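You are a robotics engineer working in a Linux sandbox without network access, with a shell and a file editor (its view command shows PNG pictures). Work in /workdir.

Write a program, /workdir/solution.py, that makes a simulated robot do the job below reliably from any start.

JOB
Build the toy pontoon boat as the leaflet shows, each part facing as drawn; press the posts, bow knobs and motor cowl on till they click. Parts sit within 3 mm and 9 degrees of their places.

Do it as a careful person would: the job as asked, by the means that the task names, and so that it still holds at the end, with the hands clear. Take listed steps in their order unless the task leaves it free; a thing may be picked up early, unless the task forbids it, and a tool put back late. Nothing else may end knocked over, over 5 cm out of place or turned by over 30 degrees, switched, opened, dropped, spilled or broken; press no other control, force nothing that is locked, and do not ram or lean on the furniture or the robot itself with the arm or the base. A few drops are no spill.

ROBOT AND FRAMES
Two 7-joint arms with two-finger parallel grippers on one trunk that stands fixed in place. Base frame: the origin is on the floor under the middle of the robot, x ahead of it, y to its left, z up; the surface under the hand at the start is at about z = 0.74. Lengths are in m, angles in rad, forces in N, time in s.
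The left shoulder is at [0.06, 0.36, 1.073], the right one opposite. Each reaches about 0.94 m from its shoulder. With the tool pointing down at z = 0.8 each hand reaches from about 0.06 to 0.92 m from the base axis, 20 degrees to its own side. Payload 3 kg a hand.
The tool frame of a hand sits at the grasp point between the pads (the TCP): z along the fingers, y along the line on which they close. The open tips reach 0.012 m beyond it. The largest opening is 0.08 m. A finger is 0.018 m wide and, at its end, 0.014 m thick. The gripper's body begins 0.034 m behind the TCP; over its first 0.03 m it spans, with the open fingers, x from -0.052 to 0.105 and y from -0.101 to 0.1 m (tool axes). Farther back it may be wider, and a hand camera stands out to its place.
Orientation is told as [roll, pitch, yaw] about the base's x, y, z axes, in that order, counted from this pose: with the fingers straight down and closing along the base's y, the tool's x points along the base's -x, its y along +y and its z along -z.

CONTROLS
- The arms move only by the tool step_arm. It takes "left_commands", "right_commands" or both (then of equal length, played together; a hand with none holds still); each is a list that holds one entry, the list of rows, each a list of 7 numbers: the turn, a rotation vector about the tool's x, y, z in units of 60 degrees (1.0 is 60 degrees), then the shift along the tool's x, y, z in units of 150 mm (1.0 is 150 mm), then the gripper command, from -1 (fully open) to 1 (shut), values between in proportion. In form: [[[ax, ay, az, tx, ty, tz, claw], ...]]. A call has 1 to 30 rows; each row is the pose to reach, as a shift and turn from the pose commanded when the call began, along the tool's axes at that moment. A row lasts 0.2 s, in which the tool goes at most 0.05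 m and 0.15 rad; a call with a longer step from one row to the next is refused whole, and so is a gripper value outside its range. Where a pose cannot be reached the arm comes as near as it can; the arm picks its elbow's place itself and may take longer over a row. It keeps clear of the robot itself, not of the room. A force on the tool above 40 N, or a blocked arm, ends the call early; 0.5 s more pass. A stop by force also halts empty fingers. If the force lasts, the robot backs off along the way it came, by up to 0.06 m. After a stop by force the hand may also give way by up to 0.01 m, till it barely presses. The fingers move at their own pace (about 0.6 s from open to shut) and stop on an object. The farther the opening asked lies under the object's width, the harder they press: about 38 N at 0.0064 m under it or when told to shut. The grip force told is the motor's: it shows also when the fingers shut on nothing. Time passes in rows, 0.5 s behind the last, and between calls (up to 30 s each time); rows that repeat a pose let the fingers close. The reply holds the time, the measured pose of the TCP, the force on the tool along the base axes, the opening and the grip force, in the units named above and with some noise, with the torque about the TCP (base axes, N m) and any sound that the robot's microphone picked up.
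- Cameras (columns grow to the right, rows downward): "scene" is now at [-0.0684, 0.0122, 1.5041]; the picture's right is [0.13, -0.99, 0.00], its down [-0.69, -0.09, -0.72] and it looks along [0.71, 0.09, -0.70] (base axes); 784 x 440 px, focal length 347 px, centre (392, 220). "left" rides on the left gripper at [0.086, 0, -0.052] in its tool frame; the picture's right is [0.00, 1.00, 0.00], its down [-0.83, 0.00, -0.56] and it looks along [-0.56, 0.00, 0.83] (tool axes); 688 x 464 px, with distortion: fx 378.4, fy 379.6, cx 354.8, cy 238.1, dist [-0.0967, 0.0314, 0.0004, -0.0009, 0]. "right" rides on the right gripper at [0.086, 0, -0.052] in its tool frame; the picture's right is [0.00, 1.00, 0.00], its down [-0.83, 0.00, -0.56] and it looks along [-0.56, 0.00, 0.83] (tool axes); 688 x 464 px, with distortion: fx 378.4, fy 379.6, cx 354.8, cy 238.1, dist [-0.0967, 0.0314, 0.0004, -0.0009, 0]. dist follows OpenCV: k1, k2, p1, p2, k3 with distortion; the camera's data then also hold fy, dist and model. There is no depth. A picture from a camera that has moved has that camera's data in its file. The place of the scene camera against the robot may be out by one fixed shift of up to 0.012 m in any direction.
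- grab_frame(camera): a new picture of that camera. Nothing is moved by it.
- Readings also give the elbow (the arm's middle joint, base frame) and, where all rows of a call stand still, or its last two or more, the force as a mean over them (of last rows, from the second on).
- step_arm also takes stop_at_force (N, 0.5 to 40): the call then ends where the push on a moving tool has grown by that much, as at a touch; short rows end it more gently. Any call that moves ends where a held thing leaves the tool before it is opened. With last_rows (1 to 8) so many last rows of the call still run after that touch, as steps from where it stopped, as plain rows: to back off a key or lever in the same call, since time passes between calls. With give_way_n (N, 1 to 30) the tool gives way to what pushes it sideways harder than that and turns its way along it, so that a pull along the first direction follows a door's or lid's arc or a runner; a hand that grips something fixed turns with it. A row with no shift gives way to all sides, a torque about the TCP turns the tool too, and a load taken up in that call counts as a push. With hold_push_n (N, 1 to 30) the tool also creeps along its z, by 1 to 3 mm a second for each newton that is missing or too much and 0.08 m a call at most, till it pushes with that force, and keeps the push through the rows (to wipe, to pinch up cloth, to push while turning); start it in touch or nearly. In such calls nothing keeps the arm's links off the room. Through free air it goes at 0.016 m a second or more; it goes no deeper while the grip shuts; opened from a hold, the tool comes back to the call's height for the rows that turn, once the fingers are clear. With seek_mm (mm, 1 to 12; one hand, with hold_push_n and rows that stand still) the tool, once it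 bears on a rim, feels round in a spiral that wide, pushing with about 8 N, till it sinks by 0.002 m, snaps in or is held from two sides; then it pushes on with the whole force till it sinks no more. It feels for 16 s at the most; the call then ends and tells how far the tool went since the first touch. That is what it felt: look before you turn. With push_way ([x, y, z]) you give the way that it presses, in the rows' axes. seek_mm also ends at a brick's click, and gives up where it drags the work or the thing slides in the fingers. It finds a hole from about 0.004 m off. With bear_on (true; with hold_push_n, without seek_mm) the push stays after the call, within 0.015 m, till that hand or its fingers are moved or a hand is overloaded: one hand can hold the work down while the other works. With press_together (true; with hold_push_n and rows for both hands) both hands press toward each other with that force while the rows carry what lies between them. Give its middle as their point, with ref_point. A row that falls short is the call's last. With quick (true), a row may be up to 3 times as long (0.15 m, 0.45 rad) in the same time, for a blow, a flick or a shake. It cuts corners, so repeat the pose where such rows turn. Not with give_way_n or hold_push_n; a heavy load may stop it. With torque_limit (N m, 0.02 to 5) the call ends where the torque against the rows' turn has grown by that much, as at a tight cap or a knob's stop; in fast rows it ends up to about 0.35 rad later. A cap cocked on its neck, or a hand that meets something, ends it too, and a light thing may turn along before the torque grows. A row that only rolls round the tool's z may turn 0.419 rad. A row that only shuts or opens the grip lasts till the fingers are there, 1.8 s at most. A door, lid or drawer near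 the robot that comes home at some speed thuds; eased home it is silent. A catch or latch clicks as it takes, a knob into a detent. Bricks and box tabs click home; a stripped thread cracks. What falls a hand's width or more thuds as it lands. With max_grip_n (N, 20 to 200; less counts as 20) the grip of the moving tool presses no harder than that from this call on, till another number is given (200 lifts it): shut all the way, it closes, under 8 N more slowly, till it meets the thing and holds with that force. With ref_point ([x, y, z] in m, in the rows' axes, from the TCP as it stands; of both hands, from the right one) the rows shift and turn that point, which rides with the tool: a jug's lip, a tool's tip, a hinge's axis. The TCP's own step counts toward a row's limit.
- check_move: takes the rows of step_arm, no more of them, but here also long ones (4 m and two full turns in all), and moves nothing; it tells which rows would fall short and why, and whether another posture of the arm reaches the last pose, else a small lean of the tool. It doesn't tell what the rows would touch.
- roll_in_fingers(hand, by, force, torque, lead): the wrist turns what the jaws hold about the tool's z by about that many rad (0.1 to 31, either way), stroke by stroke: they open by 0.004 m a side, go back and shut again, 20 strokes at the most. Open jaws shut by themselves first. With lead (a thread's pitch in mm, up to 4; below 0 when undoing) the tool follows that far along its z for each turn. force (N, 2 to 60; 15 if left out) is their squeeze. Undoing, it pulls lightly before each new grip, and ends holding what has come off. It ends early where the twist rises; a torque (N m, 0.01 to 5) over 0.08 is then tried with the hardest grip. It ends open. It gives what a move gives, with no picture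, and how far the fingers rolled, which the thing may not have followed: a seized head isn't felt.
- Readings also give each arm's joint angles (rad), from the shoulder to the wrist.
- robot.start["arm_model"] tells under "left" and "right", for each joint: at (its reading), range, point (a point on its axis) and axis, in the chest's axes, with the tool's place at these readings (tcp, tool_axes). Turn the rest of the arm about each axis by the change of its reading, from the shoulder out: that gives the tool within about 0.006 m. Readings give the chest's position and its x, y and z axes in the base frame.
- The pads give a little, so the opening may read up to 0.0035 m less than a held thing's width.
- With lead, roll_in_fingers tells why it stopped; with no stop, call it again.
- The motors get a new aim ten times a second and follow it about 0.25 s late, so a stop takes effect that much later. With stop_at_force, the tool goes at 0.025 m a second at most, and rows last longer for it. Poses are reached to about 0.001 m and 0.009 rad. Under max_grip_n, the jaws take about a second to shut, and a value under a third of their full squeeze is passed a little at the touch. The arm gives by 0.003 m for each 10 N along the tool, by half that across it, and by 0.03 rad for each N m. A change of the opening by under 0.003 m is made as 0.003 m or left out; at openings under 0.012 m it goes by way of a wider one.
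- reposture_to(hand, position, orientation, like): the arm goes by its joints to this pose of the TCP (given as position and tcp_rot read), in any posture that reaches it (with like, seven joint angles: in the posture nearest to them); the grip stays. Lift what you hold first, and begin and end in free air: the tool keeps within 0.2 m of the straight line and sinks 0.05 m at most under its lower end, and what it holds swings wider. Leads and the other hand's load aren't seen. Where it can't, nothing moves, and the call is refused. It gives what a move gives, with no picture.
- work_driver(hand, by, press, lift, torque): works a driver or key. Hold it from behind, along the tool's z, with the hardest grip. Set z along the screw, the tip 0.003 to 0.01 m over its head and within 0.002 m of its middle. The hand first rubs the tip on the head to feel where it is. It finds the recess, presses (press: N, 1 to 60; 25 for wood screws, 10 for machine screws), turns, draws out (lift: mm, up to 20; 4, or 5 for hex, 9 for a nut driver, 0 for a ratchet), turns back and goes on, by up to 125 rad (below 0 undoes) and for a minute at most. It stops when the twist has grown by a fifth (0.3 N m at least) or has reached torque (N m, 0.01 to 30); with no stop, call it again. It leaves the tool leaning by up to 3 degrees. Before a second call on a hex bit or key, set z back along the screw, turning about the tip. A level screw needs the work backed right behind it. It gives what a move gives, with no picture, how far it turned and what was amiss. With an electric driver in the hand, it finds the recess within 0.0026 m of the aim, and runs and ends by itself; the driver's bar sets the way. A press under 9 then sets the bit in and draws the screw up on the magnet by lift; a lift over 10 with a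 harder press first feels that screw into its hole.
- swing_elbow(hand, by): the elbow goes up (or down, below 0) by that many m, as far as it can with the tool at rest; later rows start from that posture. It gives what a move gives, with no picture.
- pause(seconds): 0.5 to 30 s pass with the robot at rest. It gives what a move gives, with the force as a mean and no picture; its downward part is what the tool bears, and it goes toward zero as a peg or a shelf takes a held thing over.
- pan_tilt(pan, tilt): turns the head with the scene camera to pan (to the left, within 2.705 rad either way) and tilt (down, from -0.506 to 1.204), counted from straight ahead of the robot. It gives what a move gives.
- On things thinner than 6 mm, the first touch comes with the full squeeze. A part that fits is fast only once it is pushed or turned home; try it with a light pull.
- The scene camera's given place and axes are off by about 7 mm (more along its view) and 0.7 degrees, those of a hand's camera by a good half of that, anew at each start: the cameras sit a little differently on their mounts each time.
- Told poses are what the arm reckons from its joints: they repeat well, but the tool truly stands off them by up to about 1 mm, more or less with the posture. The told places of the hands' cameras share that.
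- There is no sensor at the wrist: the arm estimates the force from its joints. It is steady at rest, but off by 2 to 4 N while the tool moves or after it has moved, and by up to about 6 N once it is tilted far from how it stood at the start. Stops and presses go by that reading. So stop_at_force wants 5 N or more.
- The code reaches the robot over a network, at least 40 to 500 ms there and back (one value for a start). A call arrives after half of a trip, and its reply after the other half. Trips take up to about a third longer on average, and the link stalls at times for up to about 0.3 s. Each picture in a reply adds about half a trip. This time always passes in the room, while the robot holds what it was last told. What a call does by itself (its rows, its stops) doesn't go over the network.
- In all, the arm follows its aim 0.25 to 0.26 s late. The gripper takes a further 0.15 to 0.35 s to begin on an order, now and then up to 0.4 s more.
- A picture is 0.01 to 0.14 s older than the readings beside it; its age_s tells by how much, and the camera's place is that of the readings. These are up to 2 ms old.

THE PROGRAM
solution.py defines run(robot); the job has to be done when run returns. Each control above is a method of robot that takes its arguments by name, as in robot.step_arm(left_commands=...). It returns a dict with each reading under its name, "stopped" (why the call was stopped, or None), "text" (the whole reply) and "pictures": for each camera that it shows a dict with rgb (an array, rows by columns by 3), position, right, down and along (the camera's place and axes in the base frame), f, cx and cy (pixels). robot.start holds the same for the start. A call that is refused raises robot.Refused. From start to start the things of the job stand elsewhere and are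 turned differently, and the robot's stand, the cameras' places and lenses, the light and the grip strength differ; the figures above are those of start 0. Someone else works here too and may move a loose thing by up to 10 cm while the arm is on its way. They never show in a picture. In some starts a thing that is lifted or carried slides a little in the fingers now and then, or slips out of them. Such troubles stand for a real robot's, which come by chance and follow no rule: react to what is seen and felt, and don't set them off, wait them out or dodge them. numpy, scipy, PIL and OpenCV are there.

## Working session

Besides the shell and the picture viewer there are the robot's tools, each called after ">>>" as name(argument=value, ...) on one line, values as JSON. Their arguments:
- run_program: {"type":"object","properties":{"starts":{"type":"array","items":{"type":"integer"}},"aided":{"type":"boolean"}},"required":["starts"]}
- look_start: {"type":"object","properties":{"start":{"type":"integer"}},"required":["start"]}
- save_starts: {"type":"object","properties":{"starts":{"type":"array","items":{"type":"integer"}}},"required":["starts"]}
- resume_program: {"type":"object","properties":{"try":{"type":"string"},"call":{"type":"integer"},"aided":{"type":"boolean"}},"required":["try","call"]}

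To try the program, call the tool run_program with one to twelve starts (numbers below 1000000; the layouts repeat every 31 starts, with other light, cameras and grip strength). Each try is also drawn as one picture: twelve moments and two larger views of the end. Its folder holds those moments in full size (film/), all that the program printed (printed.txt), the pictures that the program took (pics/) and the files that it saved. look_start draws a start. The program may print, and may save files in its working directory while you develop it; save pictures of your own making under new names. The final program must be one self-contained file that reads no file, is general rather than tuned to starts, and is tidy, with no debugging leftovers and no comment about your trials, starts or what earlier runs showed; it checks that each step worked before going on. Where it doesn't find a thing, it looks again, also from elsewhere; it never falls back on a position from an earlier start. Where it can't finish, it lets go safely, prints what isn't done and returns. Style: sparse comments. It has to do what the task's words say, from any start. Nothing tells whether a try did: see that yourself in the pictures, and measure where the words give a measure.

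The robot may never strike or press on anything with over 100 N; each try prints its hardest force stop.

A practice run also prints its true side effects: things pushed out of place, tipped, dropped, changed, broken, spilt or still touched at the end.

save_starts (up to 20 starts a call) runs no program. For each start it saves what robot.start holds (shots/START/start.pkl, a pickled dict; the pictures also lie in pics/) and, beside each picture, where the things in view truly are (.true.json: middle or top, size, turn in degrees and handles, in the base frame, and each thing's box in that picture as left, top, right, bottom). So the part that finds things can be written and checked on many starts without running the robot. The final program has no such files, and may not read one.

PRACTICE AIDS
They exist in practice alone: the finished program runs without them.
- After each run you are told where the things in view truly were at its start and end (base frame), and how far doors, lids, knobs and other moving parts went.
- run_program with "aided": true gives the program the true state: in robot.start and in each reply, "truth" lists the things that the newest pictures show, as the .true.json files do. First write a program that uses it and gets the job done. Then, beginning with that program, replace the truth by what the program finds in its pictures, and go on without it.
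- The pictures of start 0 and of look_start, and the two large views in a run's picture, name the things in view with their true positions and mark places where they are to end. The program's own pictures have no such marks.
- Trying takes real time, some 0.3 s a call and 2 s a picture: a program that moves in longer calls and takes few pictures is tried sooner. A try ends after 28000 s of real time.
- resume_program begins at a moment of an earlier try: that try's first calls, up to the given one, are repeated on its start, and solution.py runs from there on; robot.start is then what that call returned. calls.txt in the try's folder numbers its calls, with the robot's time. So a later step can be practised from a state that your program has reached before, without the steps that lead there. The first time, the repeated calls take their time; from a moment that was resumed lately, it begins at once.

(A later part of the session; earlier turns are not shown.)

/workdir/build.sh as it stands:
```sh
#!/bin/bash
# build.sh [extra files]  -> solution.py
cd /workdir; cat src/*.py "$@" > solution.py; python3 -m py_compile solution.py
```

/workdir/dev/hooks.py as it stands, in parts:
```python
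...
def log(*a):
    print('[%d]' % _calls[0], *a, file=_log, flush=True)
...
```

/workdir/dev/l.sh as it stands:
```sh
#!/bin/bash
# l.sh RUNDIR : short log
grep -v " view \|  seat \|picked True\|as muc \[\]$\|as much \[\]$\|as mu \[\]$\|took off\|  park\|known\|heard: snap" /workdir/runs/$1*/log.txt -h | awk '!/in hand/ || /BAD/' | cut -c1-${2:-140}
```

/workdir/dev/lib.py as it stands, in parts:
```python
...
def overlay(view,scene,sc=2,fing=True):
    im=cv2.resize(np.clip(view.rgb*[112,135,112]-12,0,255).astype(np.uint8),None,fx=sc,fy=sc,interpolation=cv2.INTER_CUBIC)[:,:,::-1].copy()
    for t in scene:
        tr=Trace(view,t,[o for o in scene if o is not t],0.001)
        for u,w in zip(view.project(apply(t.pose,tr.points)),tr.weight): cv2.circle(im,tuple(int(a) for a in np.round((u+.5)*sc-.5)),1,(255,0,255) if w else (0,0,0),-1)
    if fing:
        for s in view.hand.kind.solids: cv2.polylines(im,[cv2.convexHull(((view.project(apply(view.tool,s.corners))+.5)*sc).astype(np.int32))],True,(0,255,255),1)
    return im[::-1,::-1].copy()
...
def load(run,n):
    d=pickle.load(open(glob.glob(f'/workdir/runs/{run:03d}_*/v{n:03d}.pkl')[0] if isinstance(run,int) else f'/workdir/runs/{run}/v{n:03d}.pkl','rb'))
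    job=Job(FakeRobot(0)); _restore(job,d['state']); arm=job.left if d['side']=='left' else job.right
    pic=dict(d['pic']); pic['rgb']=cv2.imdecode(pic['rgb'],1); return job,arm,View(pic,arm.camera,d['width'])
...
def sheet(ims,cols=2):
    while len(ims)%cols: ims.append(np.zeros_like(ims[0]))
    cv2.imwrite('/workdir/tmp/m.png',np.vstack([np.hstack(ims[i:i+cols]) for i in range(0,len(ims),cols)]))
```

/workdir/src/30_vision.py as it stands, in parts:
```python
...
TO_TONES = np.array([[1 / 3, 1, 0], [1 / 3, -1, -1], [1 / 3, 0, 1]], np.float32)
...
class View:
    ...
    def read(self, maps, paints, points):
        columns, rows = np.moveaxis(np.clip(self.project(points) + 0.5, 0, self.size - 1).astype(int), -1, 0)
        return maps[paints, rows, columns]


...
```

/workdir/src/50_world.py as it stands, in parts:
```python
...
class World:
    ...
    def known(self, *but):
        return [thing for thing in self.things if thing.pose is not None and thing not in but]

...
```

```bash
cd /workdir && grep -v "as muc\|as mu \[" runs/029_start14/log.txt | head -30 | cut -c1-170; cat tmp/mc1.txt
```

```text
[491] STEP 9 helm console
[491] pick helm console right at [ 928. -177.  740.] yaw -89 cost 5.04 lean 40 open 41 grip [-1.5   0.   34.98] to [ 665. -110.  740.] 60  
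[493] view 1 right [ 927.5 -175.3  865.6] q [ 0.2   1.19  0.01  0.96 -0.39  0.33 -2.63] w 40.9 cpu 2
[496] view 2 right [ 927.8 -174.7  809.7] q [ 0.2   1.34  0.    0.83 -0.4   0.31 -2.62] w 40.9 cpu 2
[501]    took off by [-0.05  0.   -0.39] z 739.8
[502]    picked True w 24.6 [ 1.6  2.1 -0.4]
[506] view 3 right [ 663.4 -112.6  840.1] q [ 0.59  1.02 -0.55  1.2   0.87  1.68  0.45] w 24.4 cpu 3
[506]    in hand moved [ 1.12  0.27 -1.04] [-0.48  0.04  0.28] sh0.90 c0.84 p0.55 e0.83 f1.00
[511] pick helm console left at [ 665. -110.  740.] yaw 60 cost 0.11 lean 0 open 48 grip [ 0.  0. 25.] to [663. 217. 788.] 1  
[512]    park right [ 0.74 -0.25 -1.2   2.27 -0.29  0.99 -0.28]
[513]    parked [-0.05 -0.1  -0.44  2.28 -0.07  0.95 -0.45] [ 0.5  -0.6   1.03]
[515] view 4 left [ 666.2 -110.4  855. ] q [ 0.28  1.08  0.65  1.11 -0.63  1.13 -1.18] w 48.0 cpu 3
[520] view 5 left [ 664.3 -111.   799.6] q [ 0.31  1.17  0.61  1.07 -0.64  1.07 -1.18] w 48.0 cpu 3
[524]    took off by [0.32 0.   0.26] z 739.9
[525]    picked True w 31.9 [-0.1 -0.1 -1.5]
[527] view 6 left [663.9 216.6 850.8] q [-0.57  0.77  0.88  1.89 -0.78  0.86 -2.41] w 31.9 cpu 4
[527]    in hand moved [0.31 0.14 0.09] [ 0.02  0.12 -0.07] sh0.70 c0.91 p0.80 e0.98 f0.91
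[527]    seat [661.76 216.75 786.8 ] 0.71 local [ 0.16 -0.04] sh0.44 c0.91 p0.81 e0.83 f0.65
[529] view 7 left [662.4 216.2 824.7] q [-0.54  0.81  0.83  1.89 -0.82  0.83 -2.4 ] w 31.9 cpu 4
[529]    in hand moved [ 0.1   0.02 -0.08] [ 0.03 -0.04 -0.05] sh0.69 c0.89 p0.83 e0.97 f0.88
[529]    seat [661.64 216.7  786.75] 0.68 local [ 0.22 -0.06] sh0.36 c0.83 p0.71 e0.78 f0.77
[534]    push 10 N to 0.0 False
[538] view 8 left [661.2 216.5 880.3] q [-0.61  0.71  0.92  1.91 -0.72  0.9  -2.45] w 40.0 cpu 5
[538]    seat [662.39 216.08 787.06] 0.72 local [-0.06 -0.01] sh0.55 c0.84 p0.68 e0.74 f0.67
[538]    check True [-0.13 -0.11  0.13] [ 0.04 -0.18 -0.34] sh1.00 c0.93 p0.86 e0.94 f0.93
[538] STEP 10 outboard
[538] pick outboard right at [ 806. -365.  740.] yaw -1 cost 0.93 lean 0 open 46 grip [ 0.  0. 43.] to [ 665. -110.  740.] 150  
[540]    park left [-1.25 -0.12  0.74  2.29  0.11  0.95 -0.57]
[541]    parked [-0.06 -0.1  -0.43  2.29 -0.05  0.94 -0.46] [0.5  0.6  1.03]
[543] view 9 right [ 805.5 -364.   872.3] q [ 0.13  0.86 -0.19  1.29  0.17  1.01 -0.08] w 46.4 cpu 8
('024_start34', 9, 6, np.float64(0.752), np.float64(0.061), 3.38) helm console [ 0. -1.  0.] ok 2 picks 4s
('019_start10', 6, 5, np.float64(0.703), np.float64(-0.071), 1.01) bench [ 0.  -1.   0.1] ok 2 picks 5s
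('028_start16', 18, 1, np.float64(0.604), np.float64(0.667), np.float64(-1.6)) canopy [0. 0. 1.] ok 1 picks 0s
('024_start40', 9, 5, np.float64(0.877), np.float64(-0.093), 5.41) helm console [0. 1. 0.] ok 2 picks 1s
('019_start11', 16, 0, np.float64(0.642), np.float64(0.133), 6.05) post [-1.  0.  0.] FAIL Trouble('there is no way to move the post') 0 picks 10s
('019_start11', 2, 1, np.float64(0.692), np.float64(0.487), np.float64(0.23)) green edged plank [ 0.  0. -1.] ok 2 picks 7s
('024_start34', 17, 0, np.float64(0.711), np.float64(0.16), 2.39) post [-1.  0.  0.] ok 3 picks 6s
('028_start12', 13, 2, np.float64(0.654), np.float64(0.058), 2.15) motor cowl [0. 0. 1.] ok 1 picks 0s
('019_start8', 10, 0, np.float64(0.833), np.float64(-0.245), 1.62) outboard [-1.   0.   0.1] ok 2 picks 3s
('019_start8', 14, 0, np.float64(0.589), np.float64(0.173), 2.86) post [-1.  0.  0.] FAIL Trouble('there is no way to move the post') 0 picks 10s
('028_start15', 11, 2, np.float64(0.647), np.float64(0.011), 0.69) green bow knob [0. 0. 1.] ok 2 picks 4s
('028_start12', 3, 2, np.float64(0.672), np.float64(0.07), 4.86) cooler [0. 0. 1.] ok 1 picks 0s
('028_start13', 15, 0, np.float64(0.645), np.float64(0.06), 4.92) post [-1.  0.  0.] ok 3 picks 8s
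('019_start10', 4, 0, np.float64(0.606), np.float64(-0.197), 3.84) toy table [-1.   0.   0.2] ok 3 picks 9s
('024_start35', 0, 0, np.float64(0.702), np.float64(0.325), np.float64(-0.07)) middle plank [ 0.  0. -1.] ok 3 picks 6s
('028_start12', 12, 2, np.float64(0.608), np.float64(-0.041), 1.04) red bow knob [0. 0. 1.] ok 1 picks 0s
('019_start11', 5, 3, np.float64(0.708), np.float64(0.045), 6.07) bench [0. 0. 1.] ok 1 picks 0s
('028_start16', 8, 5, np.float64(0.616), np.float64(0.15), 1.68) helm chair [ 0. -1.  0.] ok 3 picks 8s
('028_start13', 5, 5, np.float64(0.647), np.float64(0.105), 1.12) bench [ 0.  -1.   0.1] ok 4 picks 42s
('028_start13', 11, 0, np.float64(0.668), np.float64(0.089), 3.4) green bow knob [-1.  0.  0.] ok 3 picks 10s
('019_start11', 4, 2, np.float64(0.749), np.float64(0.099), 1.1) toy table [ 0.  0. -1.] FAIL Trouble("the toy table can't be picked up") 12 picks 253s
('024_start34', 9, 3, np.float64(0.81), np.float64(-0.024), 0.32) helm console [0. 0. 1.] ok 2 picks 25s
('028_start13', 15, 0, np.float64(0.55), np.float64(0.322), 4.45) post [-1.  0.  0.] ok 3 picks 7s
('028_start16', 5, 3, np.float64(0.561), np.float64(0.124), 0.86) bench [0. 0. 1.] ok 1 picks 0s
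('019_start11', 10, 3, np.float64(0.53), np.float64(0.142), 5.76) outboard [0.  1.  0.1] ok 3 picks 7s
('024_start38', 16, 0, np.float64(0.679), np.float64(0.139), 1.96) post [-1.  0.  0.] ok 3 picks 9s
('024_start35', 6, 3, np.float64(0.755), np.float64(-0.118), 2.48) bench [0. 0. 1.] ok 1 picks 0s
('019_start11', 5, 6, np.float64(0.655), np.float64(0.12), 0.12) bench [ 0.   0.6 -0.8] ok 4 picks 36s
('024_start35', 5, 5, np.float64(0.684), np.float64(-0.025), 5.84) bench [ 0.  -1.   0.1] ok 3 picks 9s
('024_start40', 16, 0, np.float64(0.678), np.float64(0.221), 4.49) post [-1.  0.  0.] FAIL Trouble('there is no way to move the post') 0 picks 8s
('028_start15', 12, 2, np.float64(0.696), np.float64(0.103), 0.59) red bow knob [0. 0. 1.] ok 6 picks 107s
('019_start8', 17, 0, np.float64(0.652), np.float64(-0.0), 2.21) post [-1.  0.  0.] ok 3 picks 9s
('028_start16', 7, 1, np.float64(0.746), np.float64(0.128), 1.02) bench [1.  0.  0.1] ok 3 picks 3s
('028_start13', 6, 0, np.float64(0.687), np.float64(-0.003), 5.41) bench [-0.  0. -1.] ok 4 picks 10s
('028_start13', 17, 1, np.float64(0.612), np.float64(0.092), 3.29) post [0. 0. 1.] ok 1 picks 1s
('024_start32', 16, 0, np.float64(0.714), np.float64(0.088), 6.27) post [-1.  0.  0.] ok 3 picks 6s
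('028_start15', 9, 2, np.float64(0.731), np.float64(-0.038), 5.02) helm console [1.  0.  0.2] ok 3 picks 6s
('019_start11', 16, 1, np.float64(0.651), np.float64(0.149), 5.07) post [0. 0. 1.] ok 1 picks 1s
```

```bash
cd /workdir && ./build.sh dev/hooks.py && cp -r src tmp/src_v7
```

```text
(no output)
```

>>> run_program(starts=[17,18,19,43,45,47])

```text
start 17: the program ran to its end; ended at 1070 s after 518 calls; force stops 0; side effects: none; picture: runs/030_start17/film.png
truly, at the start (base frame, m): boat hull middle [0.783, 0.138, 0.768], turned -93.0 degrees; middle plank middle [0.768, 0.384, 0.749], turned 4.0 degrees; red edged plank middle [0.716, 0.609, 0.749], turned -5.0 degrees; green edged plank middle [0.726, 0.498, 0.749], turned -2.0 degrees; toy bench middle [0.644, -0.127, 0.757], turned -90.0 degrees; toy bench middle [0.752, -0.13, 0.757], turned -120.0 degrees; toy bench middle [0.834, -0.122, 0.757], turned -98.0 degrees; helm console middle [0.813, -0.201, 0.763], turned -109.0 degrees; helm chair middle [0.69, -0.115, 0.761], turned -88.0 degrees; toy table middle [0.678, -0.209, 0.756], turned -110.0 degrees; toy cooler middle [0.788, -0.285, 0.752], turned -112.0 degrees; toy outboard middle [0.62, -0.226, 0.768], turned -59.0 degrees; boat canopy middle [0.599, 0.236, 0.75], turned 3.0 degrees; motor cowl middle [0.649, -0.288, 0.752], turned -63.0 degrees; red bow knob middle [0.587, -0.137, 0.748], turned -96.0 degrees; green bow knob middle [0.55, -0.17, 0.748], turned -76.0 degrees
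truly, at the end (base frame, m): boat hull middle [0.673, 0.176, 0.768], turned -40.0 degrees; middle plank middle [0.68, 0.17, 0.787], turned -40.0 degrees; red edged plank middle [0.712, 0.209, 0.787], turned -40.0 degrees; green edged plank middle [0.648, 0.132, 0.787], turned -40.0 degrees; toy bench middle [0.667, 0.249, 0.804], turned -40.0 degrees; toy bench middle [0.757, 0.174, 0.804], turned -40.0 degrees; toy bench middle [0.692, 0.093, 0.804], turned 140.0 degrees; helm console middle [0.799, -0.339, 0.763], turned -90.0 degrees; helm chair middle [0.719, -0.054, 0.753], turned -151.0 degrees; toy table middle [0.725, 0.133, 0.803], turned 16.0 degrees; toy cooler middle [0.619, 0.222, 0.799], turned 139.0 degrees; toy outboard middle [0.62, -0.226, 0.768], turned -59.0 degrees; boat canopy middle [0.724, 0.749, 0.75], turned 90.0 degrees; motor cowl middle [0.649, -0.288, 0.752], turned -63.0 degrees; canopy post middle [0.555, 0.083, 0.79], turned -66.0 degrees; canopy post middle [0.574, 0.041, 0.79], turned -66.0 degrees
Stopped, as the helm chair can't be picked up. Not mounted: helm chair, helm console, outboard, green bow knob, red bow knob, motor cowl, post, post, post, post, canopy.

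start 18: the program ran to its end; ended at 1438 s after 799 calls; force stops 0; side effects: none; picture: runs/030_start18/film.png
truly, at the start (base frame, m): boat hull middle [0.826, 0.141, 0.768], turned -103.0 degrees; middle plank middle [0.714, 0.384, 0.749], turned 6.0 degrees; red edged plank middle [0.77, 0.615, 0.749], turned -19.0 degrees; green edged plank middle [0.761, 0.487, 0.749], turned 8.0 degrees; toy bench middle [0.678, -0.044, 0.757], turned -100.0 degrees; toy bench middle [0.75, -0.129, 0.757], turned -92.0 degrees; toy bench middle [0.892, -0.093, 0.757], turned -88.0 degrees; helm console middle [0.829, -0.137, 0.763], turned -84.0 degrees; helm chair middle [0.679, -0.14, 0.761], turned -111.0 degrees; toy table middle [0.646, -0.192, 0.756], turned -75.0 degrees; toy cooler middle [0.935, -0.239, 0.752], turned -76.0 degrees; toy outboard middle [0.756, -0.319, 0.768], turned -78.0 degrees; boat canopy middle [0.604, 0.246, 0.75], turned -5.0 degrees; motor cowl middle [0.686, -0.262, 0.752], turned -75.0 degrees; red bow knob middle [0.63, -0.106, 0.748], turned -120.0 degrees; green bow knob middle [0.572, -0.169, 0.748], turned -105.0 degrees
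truly, at the end (base frame, m): boat hull middle [0.688, 0.249, 0.768], turned 0.0 degrees; middle plank middle [0.696, 0.249, 0.787], turned 0.0 degrees; red edged plank middle [0.697, 0.299, 0.787], turned 0.0 degrees; green edged plank middle [0.696, 0.199, 0.787], turned 0.0 degrees; toy bench middle [0.637, 0.301, 0.804], turned 0.0 degrees; toy bench middle [0.755, 0.3, 0.804], turned 0.0 degrees; toy bench middle [0.754, 0.197, 0.804], turned 180.0 degrees; helm console middle [0.66, 0.201, 0.81], turned 0.0 degrees; helm chair middle [0.617, 0.201, 0.808], turned -1.0 degrees; toy table middle [0.754, 0.248, 0.803], turned -90.0 degrees; toy cooler middle [0.616, 0.249, 0.799], turned 0.0 degrees; toy outboard middle [0.533, 0.25, 0.78], turned 0.0 degrees; boat canopy middle [0.636, 0.249, 0.873], turned 180.0 degrees; motor cowl middle [0.534, 0.25, 0.811], turned 106.0 degrees; red bow knob middle [0.81, 0.306, 0.796], turned -93.0 degrees; green bow knob middle [0.809, 0.19, 0.796], turned -110.0 degrees

start 19: the program ran to its end; ended at 1393 s after 800 calls; force stops 0; side effects: none; picture: runs/030_start19/film.png
truly, at the start (base frame, m): boat hull middle [0.81, 0.178, 0.768], turned -85.0 degrees; middle plank middle [0.68, 0.414, 0.749], turned 0.0 degrees; red edged plank middle [0.764, 0.583, 0.749], turned -1.0 degrees; green edged plank middle [0.74, 0.495, 0.749], turned -1.0 degrees; toy bench middle [0.66, -0.118, 0.757], turned -120.0 degrees; toy bench middle [0.768, -0.048, 0.757], turned -76.0 degrees; toy bench middle [0.878, -0.088, 0.757], turned -76.0 degrees; helm console middle [0.855, -0.203, 0.763], turned -93.0 degrees; helm chair middle [0.807, -0.202, 0.761], turned -100.0 degrees; toy table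 middle [0.655, -0.218, 0.756], turned -99.0 degrees; toy cooler middle [0.858, -0.281, 0.752], turned -90.0 degrees; toy outboard middle [0.784, -0.278, 0.768], turned -75.0 degrees; boat canopy middle [0.626, 0.242, 0.75], turned 7.0 degrees; motor cowl middle [0.708, -0.323, 0.752], turned -89.0 degrees; green bow knob middle [0.574, -0.22, 0.748], turned -115.0 degrees; canopy post middle [0.671, 0.106, 0.79], turned -102.0 degrees
truly, at the end (base frame, m): boat hull middle [0.704, 0.256, 0.768], turned -10.0 degrees; middle plank middle [0.712, 0.254, 0.787], turned -10.0 degrees; red edged plank middle [0.721, 0.303, 0.787], turned -10.0 degrees; green edged plank middle [0.703, 0.205, 0.787], turned -10.0 degrees; toy bench middle [0.663, 0.316, 0.804], turned -11.0 degrees; toy bench middle [0.779, 0.295, 0.804], turned -10.0 degrees; toy bench middle [0.759, 0.192, 0.804], turned 170.0 degrees; helm console middle [0.669, 0.213, 0.81], turned -10.0 degrees; helm chair middle [0.626, 0.221, 0.808], turned -10.0 degrees; toy table middle [0.769, 0.244, 0.803], turned -109.0 degrees; toy cooler middle [0.633, 0.268, 0.799], turned -10.0 degrees; toy outboard middle [0.551, 0.284, 0.78], turned -11.0 degrees; boat canopy middle [0.652, 0.265, 0.873], turned 170.0 degrees; motor cowl middle [0.551, 0.284, 0.811], turned 98.0 degrees; red bow knob middle [0.833, 0.291, 0.796], turned -70.0 degrees; green bow knob middle [0.813, 0.177, 0.796], turned -121.0 degrees

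start 43: the program ran to its end; ended at 1638 s after 914 calls; force stops 0; side effects: none; picture: runs/030_start43/film.png
truly, at the start (base frame, m): boat hull middle [0.823, 0.141, 0.768], turned -108.0 degrees; middle plank middle [0.703, 0.392, 0.749], turned 4.0 degrees; red edged plank middle [0.714, 0.614, 0.749], turned 2.0 degrees; green edged plank middle [0.697, 0.497, 0.749], turned 3.0 degrees; toy bench middle [0.655, -0.124, 0.757], turned -88.0 degrees; toy bench middle [0.765, -0.097, 0.757], turned -97.0 degrees; toy bench middle [0.85, -0.092, 0.757], turned -99.0 degrees; helm console middle [0.834, -0.223, 0.763], turned -92.0 degrees; helm chair middle [0.895, -0.178, 0.761], turned -109.0 degrees; toy table middle [0.665, -0.225, 0.756], turned -86.0 degrees; toy cooler middle [0.843, -0.293, 0.752], turned -123.0 degrees; toy outboard middle [0.842, -0.164, 0.768], turned -95.0 degrees; boat canopy middle [0.606, 0.249, 0.75], turned 7.0 degrees; motor cowl middle [0.739, -0.187, 0.752], turned -121.0 degrees; red bow knob middle [0.56, -0.067, 0.748], turned -120.0 degrees; green bow knob middle [0.651, -0.183, 0.748], turned -112.0 degrees
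truly, at the end (base frame, m): boat hull middle [0.682, 0.261, 0.768], turned -3.0 degrees; middle plank middle [0.691, 0.261, 0.787], turned -3.0 degrees; red edged plank middle [0.694, 0.31, 0.787], turned -3.0 degrees; green edged plank middle [0.688, 0.211, 0.787], turned -3.0 degrees; toy bench middle [0.634, 0.316, 0.804], turned -3.0 degrees; toy bench middle [0.752, 0.309, 0.804], turned -3.0 degrees; toy bench middle [0.745, 0.206, 0.804], turned 176.0 degrees; helm console middle [0.652, 0.214, 0.81], turned -3.0 degrees; helm chair middle [0.609, 0.217, 0.808], turned -3.0 degrees; toy table middle [0.749, 0.258, 0.803], turned -152.0 degrees; toy cooler middle [0.611, 0.265, 0.799], turned -3.0 degrees; toy outboard middle [0.528, 0.269, 0.78], turned -3.0 degrees; boat canopy middle [0.631, 0.263, 0.873], turned -3.0 degrees; motor cowl middle [0.528, 0.269, 0.811], turned 50.0 degrees; red bow knob middle [0.807, 0.312, 0.796], turned 30.0 degrees; green bow knob middle [0.8, 0.197, 0.796], turned -26.0 degrees

start 45: the program ran to its end; ended at 1218 s after 737 calls; force stops 0; side effects: none; picture: runs/030_start45/film.png
truly, at the start (base frame, m): boat hull middle [0.795, 0.165, 0.768], turned -82.0 degrees; middle plank middle [0.679, 0.401, 0.749], turned 6.0 degrees; red edged plank middle [0.744, 0.612, 0.749], turned -8.0 degrees; green edged plank middle [0.719, 0.481, 0.749], turned 0.0 degrees; toy bench middle [0.642, -0.083, 0.757], turned -79.0 degrees; toy bench middle [0.768, -0.131, 0.757], turned -83.0 degrees; toy bench middle [0.862, -0.097, 0.757], turned -89.0 degrees; helm console middle [0.928, -0.176, 0.763], turned -89.0 degrees; helm chair middle [0.798, -0.246, 0.761], turned -63.0 degrees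; toy table middle [0.556, -0.157, 0.756], turned -88.0 degrees; toy cooler middle [0.75, -0.307, 0.752], turned -110.0 degrees; toy outboard middle [0.827, -0.196, 0.768], turned -84.0 degrees; boat canopy middle [0.611, 0.264, 0.75], turned -5.0 degrees; motor cowl middle [0.587, -0.247, 0.752], turned -66.0 degrees; red bow knob middle [0.548, -0.083, 0.748], turned -116.0 degrees; green bow knob middle [0.68, -0.222, 0.748], turned -55.0 degrees
truly, at the end (base frame, m): boat hull middle [0.691, 0.263, 0.768], turned -1.0 degrees; middle plank middle [0.699, 0.263, 0.787], turned -1.0 degrees; red edged plank middle [0.7, 0.313, 0.787], turned -1.0 degrees; green edged plank middle [0.699, 0.213, 0.787], turned -1.0 degrees; toy bench middle [0.641, 0.315, 0.804], turned -1.0 degrees; toy bench middle [0.758, 0.314, 0.804], turned -1.0 degrees; toy bench middle [0.757, 0.21, 0.804], turned 179.0 degrees; helm console middle [0.663, 0.215, 0.81], turned -1.0 degrees; helm chair middle [0.62, 0.215, 0.808], turned -1.0 degrees; toy table middle [0.757, 0.262, 0.803], turned -89.0 degrees; toy cooler middle [0.62, 0.263, 0.799], turned -1.0 degrees; toy outboard middle [0.537, 0.265, 0.78], turned 1.0 degrees; boat canopy middle [0.64, 0.263, 0.873], turned 179.0 degrees; motor cowl middle [0.537, 0.265, 0.811], turned -63.0 degrees; red bow knob middle [0.813, 0.319, 0.796], turned 38.0 degrees; green bow knob middle [0.812, 0.203, 0.796], turned 122.0 degrees

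start 47: the program ran to its end; ended at 2316 s after 673 calls; force stops 0; side effects: none; picture: runs/030_start47/film.png
truly, at the start (base frame, m): boat hull middle [0.8, 0.15, 0.768], turned -87.0 degrees; middle plank middle [0.755, 0.416, 0.749], turned 4.0 degrees; red edged plank middle [0.731, 0.604, 0.749], turned 7.0 degrees; green edged plank middle [0.761, 0.494, 0.749], turned -2.0 degrees; toy bench middle [0.565, 0.028, 0.757], turned -82.0 degrees; toy bench middle [0.763, -0.116, 0.757], turned -77.0 degrees; toy bench middle [0.868, -0.093, 0.757], turned -76.0 degrees; helm console middle [0.805, -0.214, 0.763], turned -89.0 degrees; helm chair middle [0.675, -0.134, 0.761], turned -87.0 degrees; toy table middle [0.72, -0.198, 0.756], turned -120.0 degrees; toy cooler middle [0.883, -0.254, 0.752], turned -110.0 degrees; toy outboard middle [0.778, -0.279, 0.768], turned -104.0 degrees; boat canopy middle [0.618, 0.273, 0.75], turned -1.0 degrees; motor cowl middle [0.711, -0.257, 0.752], turned -85.0 degrees; red bow knob middle [0.57, -0.068, 0.748], turned -80.0 degrees; green bow knob middle [0.553, -0.205, 0.748], turned -115.0 degrees
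truly, at the end (base frame, m): boat hull middle [0.8, 0.15, 0.768], turned -87.0 degrees; middle plank middle [0.755, 0.416, 0.749], turned 4.0 degrees; red edged plank middle [0.731, 0.604, 0.749], turned 7.0 degrees; green edged plank middle [0.761, 0.494, 0.749], turned -2.0 degrees; toy bench middle [0.565, 0.028, 0.757], turned -82.0 degrees; toy bench middle [0.763, -0.116, 0.757], turned -77.0 degrees; toy bench middle [0.868, -0.093, 0.757], turned -76.0 degrees; helm console middle [0.805, -0.214, 0.763], turned -89.0 degrees; helm chair middle [0.675, -0.134, 0.761], turned -87.0 degrees; toy table middle [0.72, -0.198, 0.756], turned -120.0 degrees; toy cooler middle [0.883, -0.254, 0.752], turned -110.0 degrees; toy outboard middle [0.778, -0.279, 0.768], turned -104.0 degrees; boat canopy middle [0.618, 0.273, 0.75], turned -1.0 degrees; motor cowl middle [0.711, -0.257, 0.752], turned -85.0 degrees; red bow knob middle [0.57, -0.068, 0.748], turned -80.0 degrees; green bow knob middle [0.553, -0.205, 0.748], turned -115.0 degrees
Stopped, as the helm chair is nowhere to be seen. Not mounted: middle plank, green edged plank, red edged plank, cooler, toy table, bench, bench, bench, helm chair, helm console, outboard, green bow knob, red bow knob, motor cowl, post, post, post, post, canopy.
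```

```bash
cd /workdir; for s in 17 18 19 43 45; do echo "== $s"; dev/l.sh 030_start$s 170 | grep -v "check True\|push 10 N to -\?[0-2]\.\|STEP\|\] pick \|push 26"; done; dev/l.sh 030_start47 150 | head -14;  dev/l.sh 030_start17 190 | tail -32 | head -24
```

```text
== 17
[189]    push 10 N to 7.7 False
[314]    push 10 N to 7.9 False
[325]    obstacle helm console [ 814. -201.  763.]
[341]    in hand moved [0. 0. 0.] [0. 0. 0.] sh0.56 c0.37 p0.38 e0.49 f0.87 BAD
[403]     step_arm stopped in row 4 (left hand): the held thing left the tool; the comman 0.0 0.0736 [0.6891, -0.1047, 0.843] [0.4998, -0.5999, 1.0286] []
[403] TROUBLE the helm chair has slipped out
[404] HUNT helm chair
[411]    rummaged 85 4 helm chair True [702. -48. 753.] [ 0. -1.  0.] 0.97/0.91 0.92/0.87 0.93/0.94
[426]    in hand moved [0. 0. 0.] [0. 0. 0.] sh0.13 c0.77 p0.79 e0.75 f1.00 BAD
[431] HUNT helm chair
[438]    rummaged 91 4 helm chair True [720. -54. 753.] [ 0. -1.  0.] 0.98/0.87 0.97/0.81 0.93/0.93
[441]    picked False w 22.8 [-0.8 -1.7  1.2]
[444]    picked False w 22.8 [-1.4 -0.8 -0.4]
[447]    picked False w 22.8 [ 0.1 -2.1  0.1]
[450]    picked False w 22.8 [-0.9 -2.3  1. ]
[453]    picked False w 22.8 [-1.7 -2.4  0.2]
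[453] TROUBLE the helm chair can't be picked up
[457]    picked False w 39.8 [-1.2 -1.7 -0.5]
[460]    picked False w 22.8 [-1.4 -0.6  0.2]
[463]    picked False w 22.8 [-0.8 -0.9  0.4]
[466]    picked False w 22.8 [-1.8  0.1 -0.1]
[469]    picked False w 22.8 [-1.9 -0.3 -0.4]
[469] TROUBLE the helm chair can't be picked up
[473]    picked False w 39.8 [-0.4 -3.  -0.6]
[476]    picked False w 22.8 [-1.2 -0.8 -0.4]
[479]    picked False w 22.8 [-0.2 -0.7  0.4]
[482]    picked False w 22.8 [-1.  -1.3  0. ]
[485]    picked False w 22.8 [-1.  -1.3  0.1]
[485] TROUBLE the helm chair can't be picked up
[489]    picked False w 22.8 [-0.7 -2.4  0.8]
[492]    picked False w 22.8 [-1.1 -0.8  0.1]
[495]    picked False w 22.8 [-0.8 -1.1 -0.1]
[498]    picked False w 22.8 [-1.2 -1.1 -0.1]
[501]    picked False w 22.8 [-2.2 -1.3  0.2]
[501] TROUBLE the helm chair can't be picked up
[505]    picked False w 22.8 [-1.1 -0.5  0.4]
[508]    picked False w 22.8 [-1.5 -1.3  0.9]
[511]    picked False w 39.8 [-0.6 -1.1  0.8]
[514]    picked False w 22.8 [-2.4 -0.5 -0.4]
[517]    picked False w 22.8 [-1.4 -0.9  0.3]
[517] TROUBLE the helm chair can't be picked up
== 18
[88]    push 10 N to 7.8 False
[96]    push 10 N to 8.6 False
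[200]    push 10 N to 8.6 False
[208]    push 10 N to 9.0 False
[214]    push 10 N to 9.4 False
[220]    push 10 N to 9.4 False
[329]    obstacle helm console [ 828. -137.  763.]
[337]    picked False w 48.2 [ 1.1 -0.1 -0.6]
[467]    in hand moved [0. 0. 0.] [0. 0. 0.] sh0.63 c0.51 p0.36 e0.66 f0.30 BAD
[517]    push 10 N to 8.6 False
[579]    push 10 N to 6.4 False
[587]    push 10 N to 8.8 False
[651] REVIEW []
== 19
[49]     step_arm stopped in row 13 (left hand): the held thing left the tool; the comma 0.0 0.08 [0.6254, 0.7347, 0.7731] [0.4982, -0.5997, 1.0306] []
[49] TROUBLE the canopy has slipped out
[50] HUNT canopy
[56]    rummaged 20 3 canopy True [624. 736. 750.] [0. 0. 1.] 0.94/0.89 0.96/0.94 0.72/0.89
[117]    push 10 N to 10.9 False
[125]    push 10 N to 11.3 False
[133]    push 10 N to 11.8 False
[141]    push 10 N to 11.4 False
[166]     step_arm stopped in row 3 (left hand): the held thing left the tool; the comman 0.0385 0.08 [0.7641, 0.5829, 0.7697] [0.4981, -0.5997, 1.0308] []
[166] TROUBLE the red edged plank has slipped out
[167] HUNT red edged plank
[174]    rummaged 46 4 red edged plank True [765. 585. 749.] [0. 0. 1.] 0.97/0.99 0.98/0.97 0.91/0.99
[315]    obstacle helm console [ 855. -204.  763.]
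[421]    push 10 N to 7.6 False
[429]    push 10 N to 7.7 False
[634] REVIEW []
[742]     step_arm stopped in row 13 (left hand): the held thing left the tool; the comma 0.0 0.0381 [0.6403, 0.4873, 0.895] [0.4982, -0.5998, 1.0305] ['heard: thud']
[742] TROUBLE the canopy has slipped out
[743] HUNT canopy
[751]    rummaged 152 3 canopy True [638. 532. 750.] [0. 0. 1.] 0.95/0.92 0.95/0.94 0.74/0.86
[764]     step_arm stopped in row 11 (left hand): the held thing left the tool; the comma 0.0 0.0381 [0.6424, 0.4293, 0.9103] [0.4983, -0.5997, 1.0304] ['heard: thud']
[764] TROUBLE the canopy has slipped out
[765] HUNT canopy
[773]    rummaged 157 3 canopy True [642. 462. 750.] [0. 0. 1.] 0.96/0.97 0.96/0.91 0.80/0.90
== 43
[184]    push 10 N to 7.3 False
[223]    picked False w 48.1 [-0.3 -2.5  1.3]
[223] HUNT toy table
[230]    rummaged 53 7 toy table True [765. 131. 754.] [-0.98  0.    0.2 ] 0.33/0.91 0.75/0.79 0.68/0.91
[246] HUNT toy table
[253]    rummaged 59 7 toy table True [745.  74. 754.] [-0.98  0.    0.2 ] 0.86/0.94 0.74/0.91 0.59/0.90
[272] HUNT toy table
[280]    rummaged 65 7 toy table True [744.  74. 757.] [0. 0. 1.] 0.99/0.87 0.99/0.85 0.98/0.94
[423]    obstacle outboard [ 842. -163.  768.]
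[531]    push 10 N to 6.9 False
[613]    push 10 N to 23.7 False
[621]    push 10 N to 25.0 False
[629]    push 10 N to 9.2 False
[635] TROUBLE the boat is not in sight
[638]    push 7 N to -52.4 False
[641] HUNT hull
[649]    rummaged 136 1 hull True [680. 261. 786.] [0. 0. 1.] 0.87/0.77 0.81/0.81 0.87/0.79
[649] HUNT green bow knob
[656]    rummaged 139 6 green bow knob True [737.  61. 749.] [0. 0. 1.] 1.00/0.87 1.00/0.88 1.00/0.74
[698]    push 10 N to 6.2 False
[706]    push 10 N to 6.9 False
[773] REVIEW []
== 45
[292]    obstacle outboard [ 827. -197.  768.]
[553]    picked False w 30.6 [-2.3  1.9  1. ]
[553] HUNT post rack
[560]    rummaged 108 2 post rack True [622.  74. 786.] [0. 0. 1.] 0.95/0.89 0.83/0.95 0.95/0.93
[617] REVIEW []
[31] HUNT post rack
[38]    rummaged 17 2 post rack False [644.  43. 786.] [0. 0. 1.] 0.69/0.22 0.50/0.28 0.44/0.26
[71]    rummaged 32 2 post rack True [644.  43. 786.] [0. 0. 1.] 0.92/0.91 0.98/0.87 0.91/0.82
[71] HUNT bench
[78]    rummaged 35 7 bench True [ 764. -115.  757.] [0. 0. 1.] 0.96/0.95 0.93/0.86 0.98/0.95
[78] HUNT bench
[85]    rummaged 38 8 bench True [870. -92. 757.] [0. 0. 1.] 0.93/0.88 0.93/0.93 0.00/0.00
[85] HUNT bench
[92]    rummaged 41 9 bench True [567.  28. 757.] [0. 0. 1.] 0.91/0.77 0.94/0.90 0.92/0.79
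[92] HUNT toy table
[101]    rummaged 44 10 toy table False [ 722. -198.  757.] [0. 0. 1.] 0.93/0.41 0.81/0.47 0.91/0.34
[140]    rummaged 61 10 toy table False [ 722. -198.  757.] [0. 0. 1.] 0.91/0.41 0.82/0.36 0.91/0.34
[147]    rummaged 64 10 toy table True [ 722. -197.  753.] [-0.06  0.    1.  ] 0.95/0.56 0.75/0.63 0.92/0.36
[147] HUNT helm chair
[476]    picked False w 22.8 [-1.2 -0.8 -0.4]
[476] pick helm chair right at [709. -35. 753.] yaw -152 cost 14.96 lean 10 open 23 grip [-8.5  -2.29 41.01] to [ 720. -125.  756.] -90 [ 0.   -0.34  0.94] 
[479]    picked False w 22.8 [-0.2 -0.7  0.4]
[479] pick helm chair right at [709. -35. 753.] yaw -152 cost 15.38 lean 10 open 23 grip [-8.5  -2.29 41.01] to [ 720. -125.  756.] -90 [ 0.   -0.34  0.94] 
[482]    picked False w 22.8 [-1.  -1.3  0. ]
[482] pick helm chair right at [709. -35. 753.] yaw -152 cost 15.76 lean 10 open 23 grip [-8.5  -2.29 41.01] to [ 720. -125.  756.] -90 [ 0.   -0.34  0.94] 
[485]    picked False w 22.8 [-1.  -1.3  0.1]
[485] TROUBLE the helm chair can't be picked up
[486] STEP 8 helm chair
[486] pick helm chair right at [709. -35. 753.] yaw -152 cost 16.17 lean 10 open 23 grip [-8.5  -2.29 41.01] to [ 720. -125.  756.] -90 [ 0.   -0.34  0.94] 
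[489]    picked False w 22.8 [-0.7 -2.4  0.8]
[489] pick helm chair right at [709. -35. 753.] yaw -152 cost 16.57 lean 10 open 23 grip [-8.5  -2.29 41.01] to [ 720. -125.  756.] -90 [ 0.   -0.34  0.94] 
[492]    picked False w 22.8 [-1.1 -0.8  0.1]
[492] pick helm chair right at [709. -35. 753.] yaw -152 cost 16.94 lean 10 open 23 grip [-8.5  -2.29 41.01] to [ 720. -125.  756.] -90 [ 0.   -0.34  0.94] 
[495]    picked False w 22.8 [-0.8 -1.1 -0.1]
[495] pick helm chair right at [709. -35. 753.] yaw -152 cost 17.34 lean 10 open 23 grip [-8.5  -2.29 41.01] to [ 720. -125.  756.] -90 [ 0.   -0.34  0.94] 
[498]    picked False w 22.8 [-1.2 -1.1 -0.1]
[498] pick helm chair right at [710. -35. 753.] yaw -152 cost 17.75 lean 10 open 23 grip [-8.5  -2.29 41.01] to [ 720. -125.  756.] -90 [ 0.   -0.34  0.94] 
[501]    picked False w 22.8 [-2.2 -1.3  0.2]
[501] TROUBLE the helm chair can't be picked up
[502] STEP 8 helm chair
[502] pick helm chair right at [710. -35. 753.] yaw -152 cost 18.16 lean 10 open 23 grip [-8.5  -2.29 41.01] to [ 720. -125.  756.] -90 [ 0.   -0.34  0.94] 
[505]    picked False w 22.8 [-1.1 -0.5  0.4]
[505] pick helm chair right at [710. -35. 753.] yaw -152 cost 18.56 lean 10 open 23 grip [-8.5  -2.29 41.01] to [ 720. -125.  756.] -90 [ 0.   -0.34  0.94] 
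```

```bash
cd /workdir && sed 's/np.float64//g' tmp/mc1.txt | awk '/FAIL/ || / ([6-9]|[0-9][0-9]) picks/' | cut -c1-170; wc -l tmp/mc1.txt
```

```text
('019_start11', 16, 0, (0.642), (0.133), 6.05) post [-1.  0.  0.] FAIL Trouble('there is no way to move the post') 0 picks 10s
('019_start8', 14, 0, (0.589), (0.173), 2.86) post [-1.  0.  0.] FAIL Trouble('there is no way to move the post') 0 picks 10s
('019_start11', 4, 2, (0.749), (0.099), 1.1) toy table [ 0.  0. -1.] FAIL Trouble("the toy table can't be picked up") 12 picks 253s
('024_start40', 16, 0, (0.678), (0.221), 4.49) post [-1.  0.  0.] FAIL Trouble('there is no way to move the post') 0 picks 8s
('028_start15', 12, 2, (0.696), (0.103), 0.59) red bow knob [0. 0. 1.] ok 6 picks 107s
('028_start12', 4, 2, (0.728), (-0.081), 5.86) toy table [ 0.  0. -1.] FAIL Trouble("the toy table can't be picked up") 12 picks 275s
('024_start32', 15, 0, (0.598), (0.156), 6.28) post [-1.  0.  0.] FAIL Trouble('there is no way to move the post') 0 picks 11s
('019_start10', 15, 0, (0.598), (0.095), 4.83) post [-1.  0.  0.] FAIL Trouble('there is no way to move the post') 0 picks 12s
('024_start40', 18, 0, (0.598), (0.299), (3.15)) canopy [-0.  0. -1.] FAIL Trouble('there is no way to move the canopy') 0 picks 0s
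('019_start10', 12, 0, (0.618), (0.006), 0.27) red bow knob [-1.  0.  0.] ok 7 picks 148s
('019_start10', 13, 1, (0.655), (-0.005), 3.84) motor cowl [ 0.  0. -1.] ok 7 picks 68s
('028_start16', 4, 2, (0.756), (0.081), 1.75) toy table [ 0.  0. -1.] FAIL Trouble("the toy table can't be picked up") 12 picks 93s
('028_start13', 17, 0, (0.708), (0.314), 3.4) post [-1.  0.  0.] FAIL Trouble('there is no way to move the post') 0 picks 8s
('024_start40', 16, 0, (0.645), (0.06), 1.6) post [-1.  0.  0.] FAIL Trouble('there is no way to move the post') 0 picks 8s
('028_start15', 14, 0, (0.635), (0.183), 2.96) post [-1.  0.  0.] FAIL Trouble('there is no way to move the post') 0 picks 10s
('019_start10', 17, 0, (0.606), (0.047), 1.69) post [-1.  0.  0.] FAIL Trouble('there is no way to move the post') 0 picks 9s
150 tmp/mc1.txt
```

```bash
cd /workdir && grep "known" runs/030_start47/log.txt | cut -c1-100; grep rummaged runs/030_start47/log.txt | sed -n '8,14p' | cut -c1-130; cat > tmp/t1.py <<'E'
exec(open('/workdir/dev/lib.py').read())
ims=[]
for run,n in (('030_start47',10),('030_start47',12),('030_start47',43),('030_start47',16)):
    job,arm,v=load(run,n); w=load(run,n+1)[0].world; print(arm.side)
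    ims.append(overlay(v,w.known(w.leaflet),1))
sheet(ims)
E
timeout 550 python3 tmp/t1.py
```

```text
[3]    known 7 traces 6 [0.36 0.63 0.6 ] [ 0.63 -0.12 -0.28]
[5]    known 10 traces 11 [0.51 0.16 0.74] [ 0.57 -0.   -0.57]
[7]    known 10 traces 12 [3.72 0.89 1.91] [ 0.48 -0.03 -0.61]
[9]    known 10 traces 16 [2.91 0.41 1.99] [ 0.45  0.1  -0.57]
[11]    known 10 traces 19 [3.16 0.2  1.97] [ 0.43  0.06 -0.58]
[13]    known 11 traces 22 [3.07 0.45 1.97] [ 0.45  0.09 -0.59]
[15]    known 11 traces 25 [3.07 0.45 1.89] [ 0.46  0.08 -0.59]
[18]    known 15 traces 33 [3.19 0.48 1.96] [ 0.46  0.05 -0.58]
[21]    known 15 traces 0 [0. 0. 0.] [0. 0. 0.]
[23]    known 15 traces 0 [0. 0. 0.] [0. 0. 0.]
[25]    known 15 traces 0 [0. 0. 0.] [0. 0. 0.]
[27]    known 15 traces 0 [0. 0. 0.] [0. 0. 0.]
[29]    known 15 traces 0 [0. 0. 0.] [0. 0. 0.]
[31]    known 15 traces 0 [0. 0. 0.] [0. 0. 0.]
[147]    rummaged 64 10 toy table True [ 722. -197.  753.] [-0.06  0.    1.  ] 0.95/0.56 0.75/0.63 0.92/0.36
[154]    rummaged 67 11 helm chair False [ 676. -133.  761.] [0. 0. 1.] 0.55/0.20 0.37/0.38 0.43/0.33
[192]    rummaged 84 11 helm chair False [ 676. -134.  761.] [0. 0. 1.] 0.52/0.19 0.37/0.45 0.40/0.28
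[199]    rummaged 87 11 helm chair False [ 676. -134.  761.] [0. 0. 1.] 0.51/0.27 0.37/0.40 0.44/0.22
[209]    rummaged 90 1 hull True [801. 150. 768.] [0. 0. 1.] 0.97/0.94 0.98/0.95 0.94/0.86
[216]    rummaged 93 2 post rack True [644.  44. 786.] [0. 0. 1.] 0.93/0.97 0.97/0.87 0.90/0.82
[223]    rummaged 96 7 bench True [ 765. -115.  757.] [0. 0. 1.] 0.96/0.96 0.93/0.87 0.98/0.97
right
right
right
right
```

View /workdir/tmp/m.png

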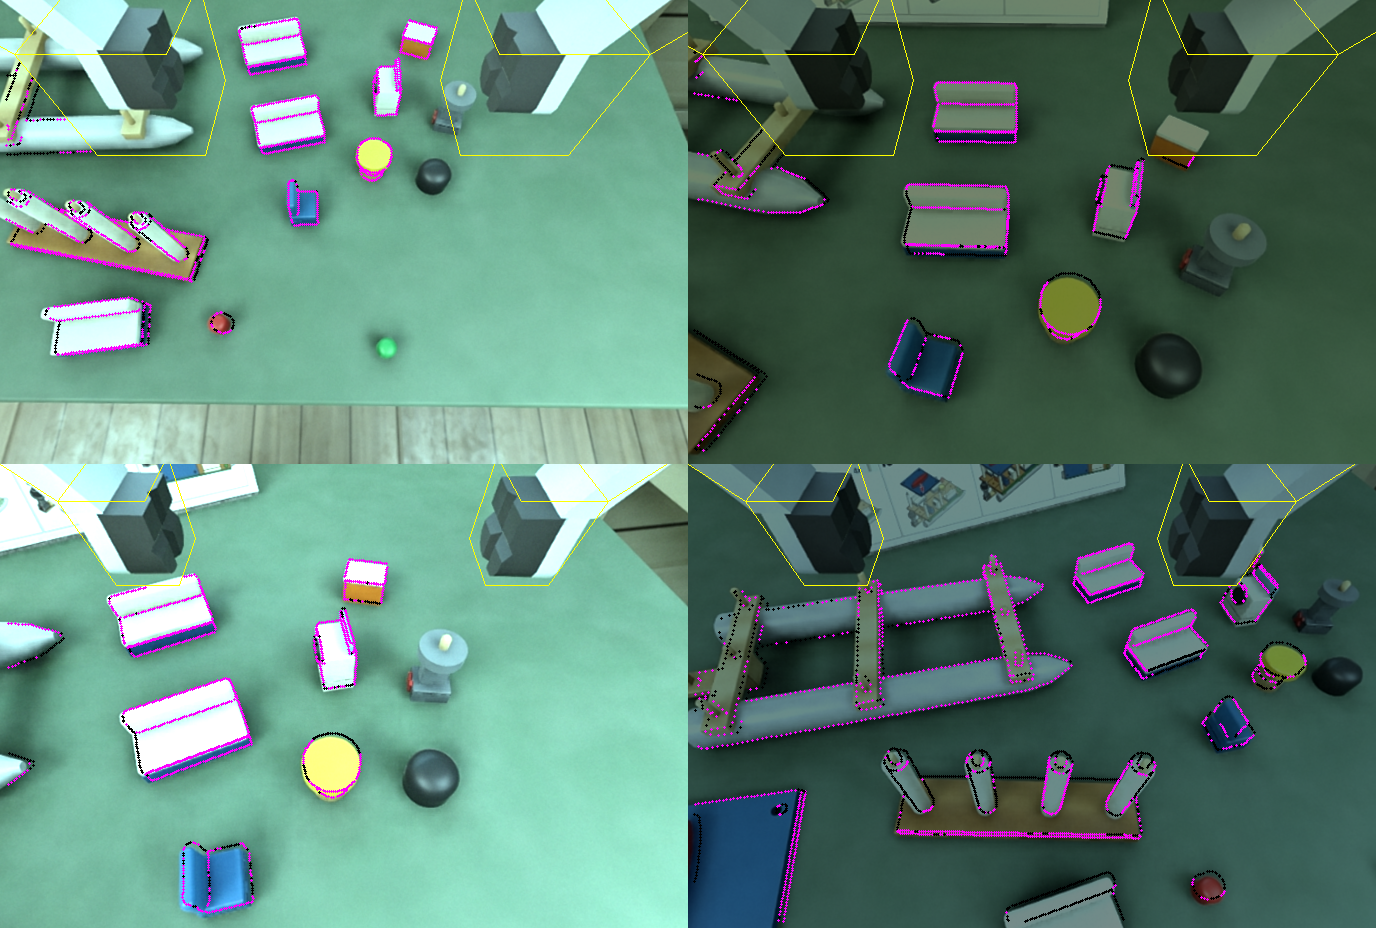

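```bash
cd /workdir && cat > tmp/t1.py <<'E'
exec(open('/workdir/dev/lib.py').read())
import os
def hues_of(rgb):
    logs = np.log(cv2.blur(rgb.astype(np.float32)+12, (4, 4))[::4, ::4]).reshape(-1, 3); return logs,(logs @ TO_TONES)[:, 1:]
def mode(h):
    H,xe,ye=np.histogram2d(*h.T,100,[(-1,1)]*2); H=cv2.GaussianBlur(H,(0,0),1.5); i,j=np.unravel_index(H.argmax(),H.shape); return np.array([xe[i],ye[j]])+.01
for run in sorted(os.listdir('runs')):
  if run[:3] in ('024','028','030','019'):
    out={'left':[],'right':[]}
    for n in range(1,14):
        try: d=pickle.load(open(f'runs/{run}/v{n:03d}.pkl','rb'))
        except: continue
        logs,h=hues_of(cv2.imdecode(d['pic']['rgb'],1)); m=mode(h); al=np.linalg.norm(h-m,axis=1)<.04
        out[d['side']].append([*m,np.median(logs[al].mean(1)),al.mean()])
    print(run,*['%s %s +-%s'%(k,np.median(v,0).round(2),np.abs(np.array(v)-np.median(v,0)).max(0)[:3].round(2)) for k,v in out.items() if v])
E
timeout 550 python3 tmp/t1.py
```

```text
019_start10 left [-0.13 -0.21  4.77  0.32] +-[0.06 0.04 0.25] right [-0.11 -0.21  4.64  0.5 ] +-[0.02 0.02 0.1 ]
019_start11 left [-0.19 -0.07  5.13  0.39] +-[0.02 0.02 0.07] right [-0.17 -0.1   5.2   0.56] +-[0.02 0.01 0.15]
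019_start33 left [-0.23 -0.13  4.87  0.32] +-[0.02 0.04 0.21] right [-0.17 -0.2   4.74  0.53] +-[0.02 0.01 0.09]
019_start36 left [-0.15 -0.19  4.79  0.36] +-[0.02 0.02 0.12] right [-0.12 -0.21  4.65  0.45] +-[0.03 0.02 0.19]
019_start37 left [-0.19 -0.15  4.86  0.38] +-[0.02 0.02 0.12] right [-0.19 -0.17  4.71  0.57] +-[0.02 0.02 0.08]
019_start8 left [-0.15 -0.21  4.86  0.34] +-[0.04 0.04 0.21] right [-0.16 -0.19  4.68  0.48] +-[0.03 0.02 0.06]
024_start31 left [-0.13 -0.13  4.97  0.38] +-[0.02 0.02 0.09] right [-0.17 -0.09  4.93  0.62] +-[0.02 0.02 0.08]
024_start32 left [-0.13 -0.23  4.63  0.33] +-[0.04 0.02 0.15] right [-0.17 -0.22  4.61  0.45] +-[0.02 0.03 0.11]
024_start34 left [-0.11 -0.15  5.08  0.38] +-[0.02 0.02 0.07] right [-0.07 -0.19  4.95  0.61] +-[0.02 0.02 0.05]
024_start35 left [-0.17 -0.15  4.85  0.35] +-[0.04 0.04 0.23] right [-0.13 -0.18  4.82  0.43] +-[0.02 0.03 0.11]
024_start38 left [-0.19 -0.07  4.97  0.4 ] +-[0.02 0.02 0.18] right [-0.15 -0.11  4.92  0.55] +-[0.02 0.   0.09]
024_start40 left [-0.13 -0.21  4.54  0.38] +-[0.02 0.02 0.22] right [-0.15 -0.23  4.5   0.54] +-[0.02 0.02 0.13]
028_start12 left [-0.13 -0.14  4.97  0.42] +-[0.02 0.01 0.11] right [-0.23 -0.09  4.98  0.59] +-[0.02 0.02 0.11]
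028_start13 left [-0.15 -0.16  4.96  0.41] +-[0.02 0.01 0.05] right [-0.15 -0.15  4.9   0.64] +-[0.   0.   0.11]
028_start14 left [-0.15 -0.13  5.16  0.41] +-[0.02 0.02 0.06] right [-0.17 -0.13  5.    0.62] +-[0.02 0.   0.03]
028_start15 left [-0.09 -0.17  4.9   0.37] +-[0.02 0.02 0.08] right [-0.21 -0.11  4.79  0.54] +-[0.02 0.02 0.09]
028_start16 left [-0.11 -0.15  5.13  0.36] +-[0.02 0.02 0.09] right [-0.11 -0.15  5.09  0.53] +-[0.02 0.02 0.04]
030_start17 left [-0.17 -0.11  5.06  0.4 ] +-[0.02 0.02 0.15] right [-0.17 -0.11  5.22  0.54] +-[0.02 0.02 0.11]
030_start18 left [-0.13 -0.15  5.06  0.41] +-[0.02 0.02 0.04] right [-0.17 -0.13  5.06  0.56] +-[0.02 0.02 0.1 ]
030_start19 left [-0.17 -0.23  4.82  0.38] +-[0.04 0.04 0.11] right [-0.15 -0.21  4.81  0.53] +-[0.02 0.02 0.08]
030_start43 left [-0.15 -0.14  5.04  0.4 ] +-[0.02 0.01 0.09] right [-0.19 -0.13  4.95  0.55] +-[0.02 0.02 0.08]
030_start45 left [-0.15 -0.13  5.11  0.41] +-[0.02 0.02 0.11] right [-0.17 -0.13  5.06  0.58] +-[0.   0.02 0.07]
030_start47 left [-0.15 -0.17  4.85  0.37] +-[0.04 0.04 0.24] right [-0.31 -0.07  4.95  0.58] +-[0.02 0.02 0.07]
```

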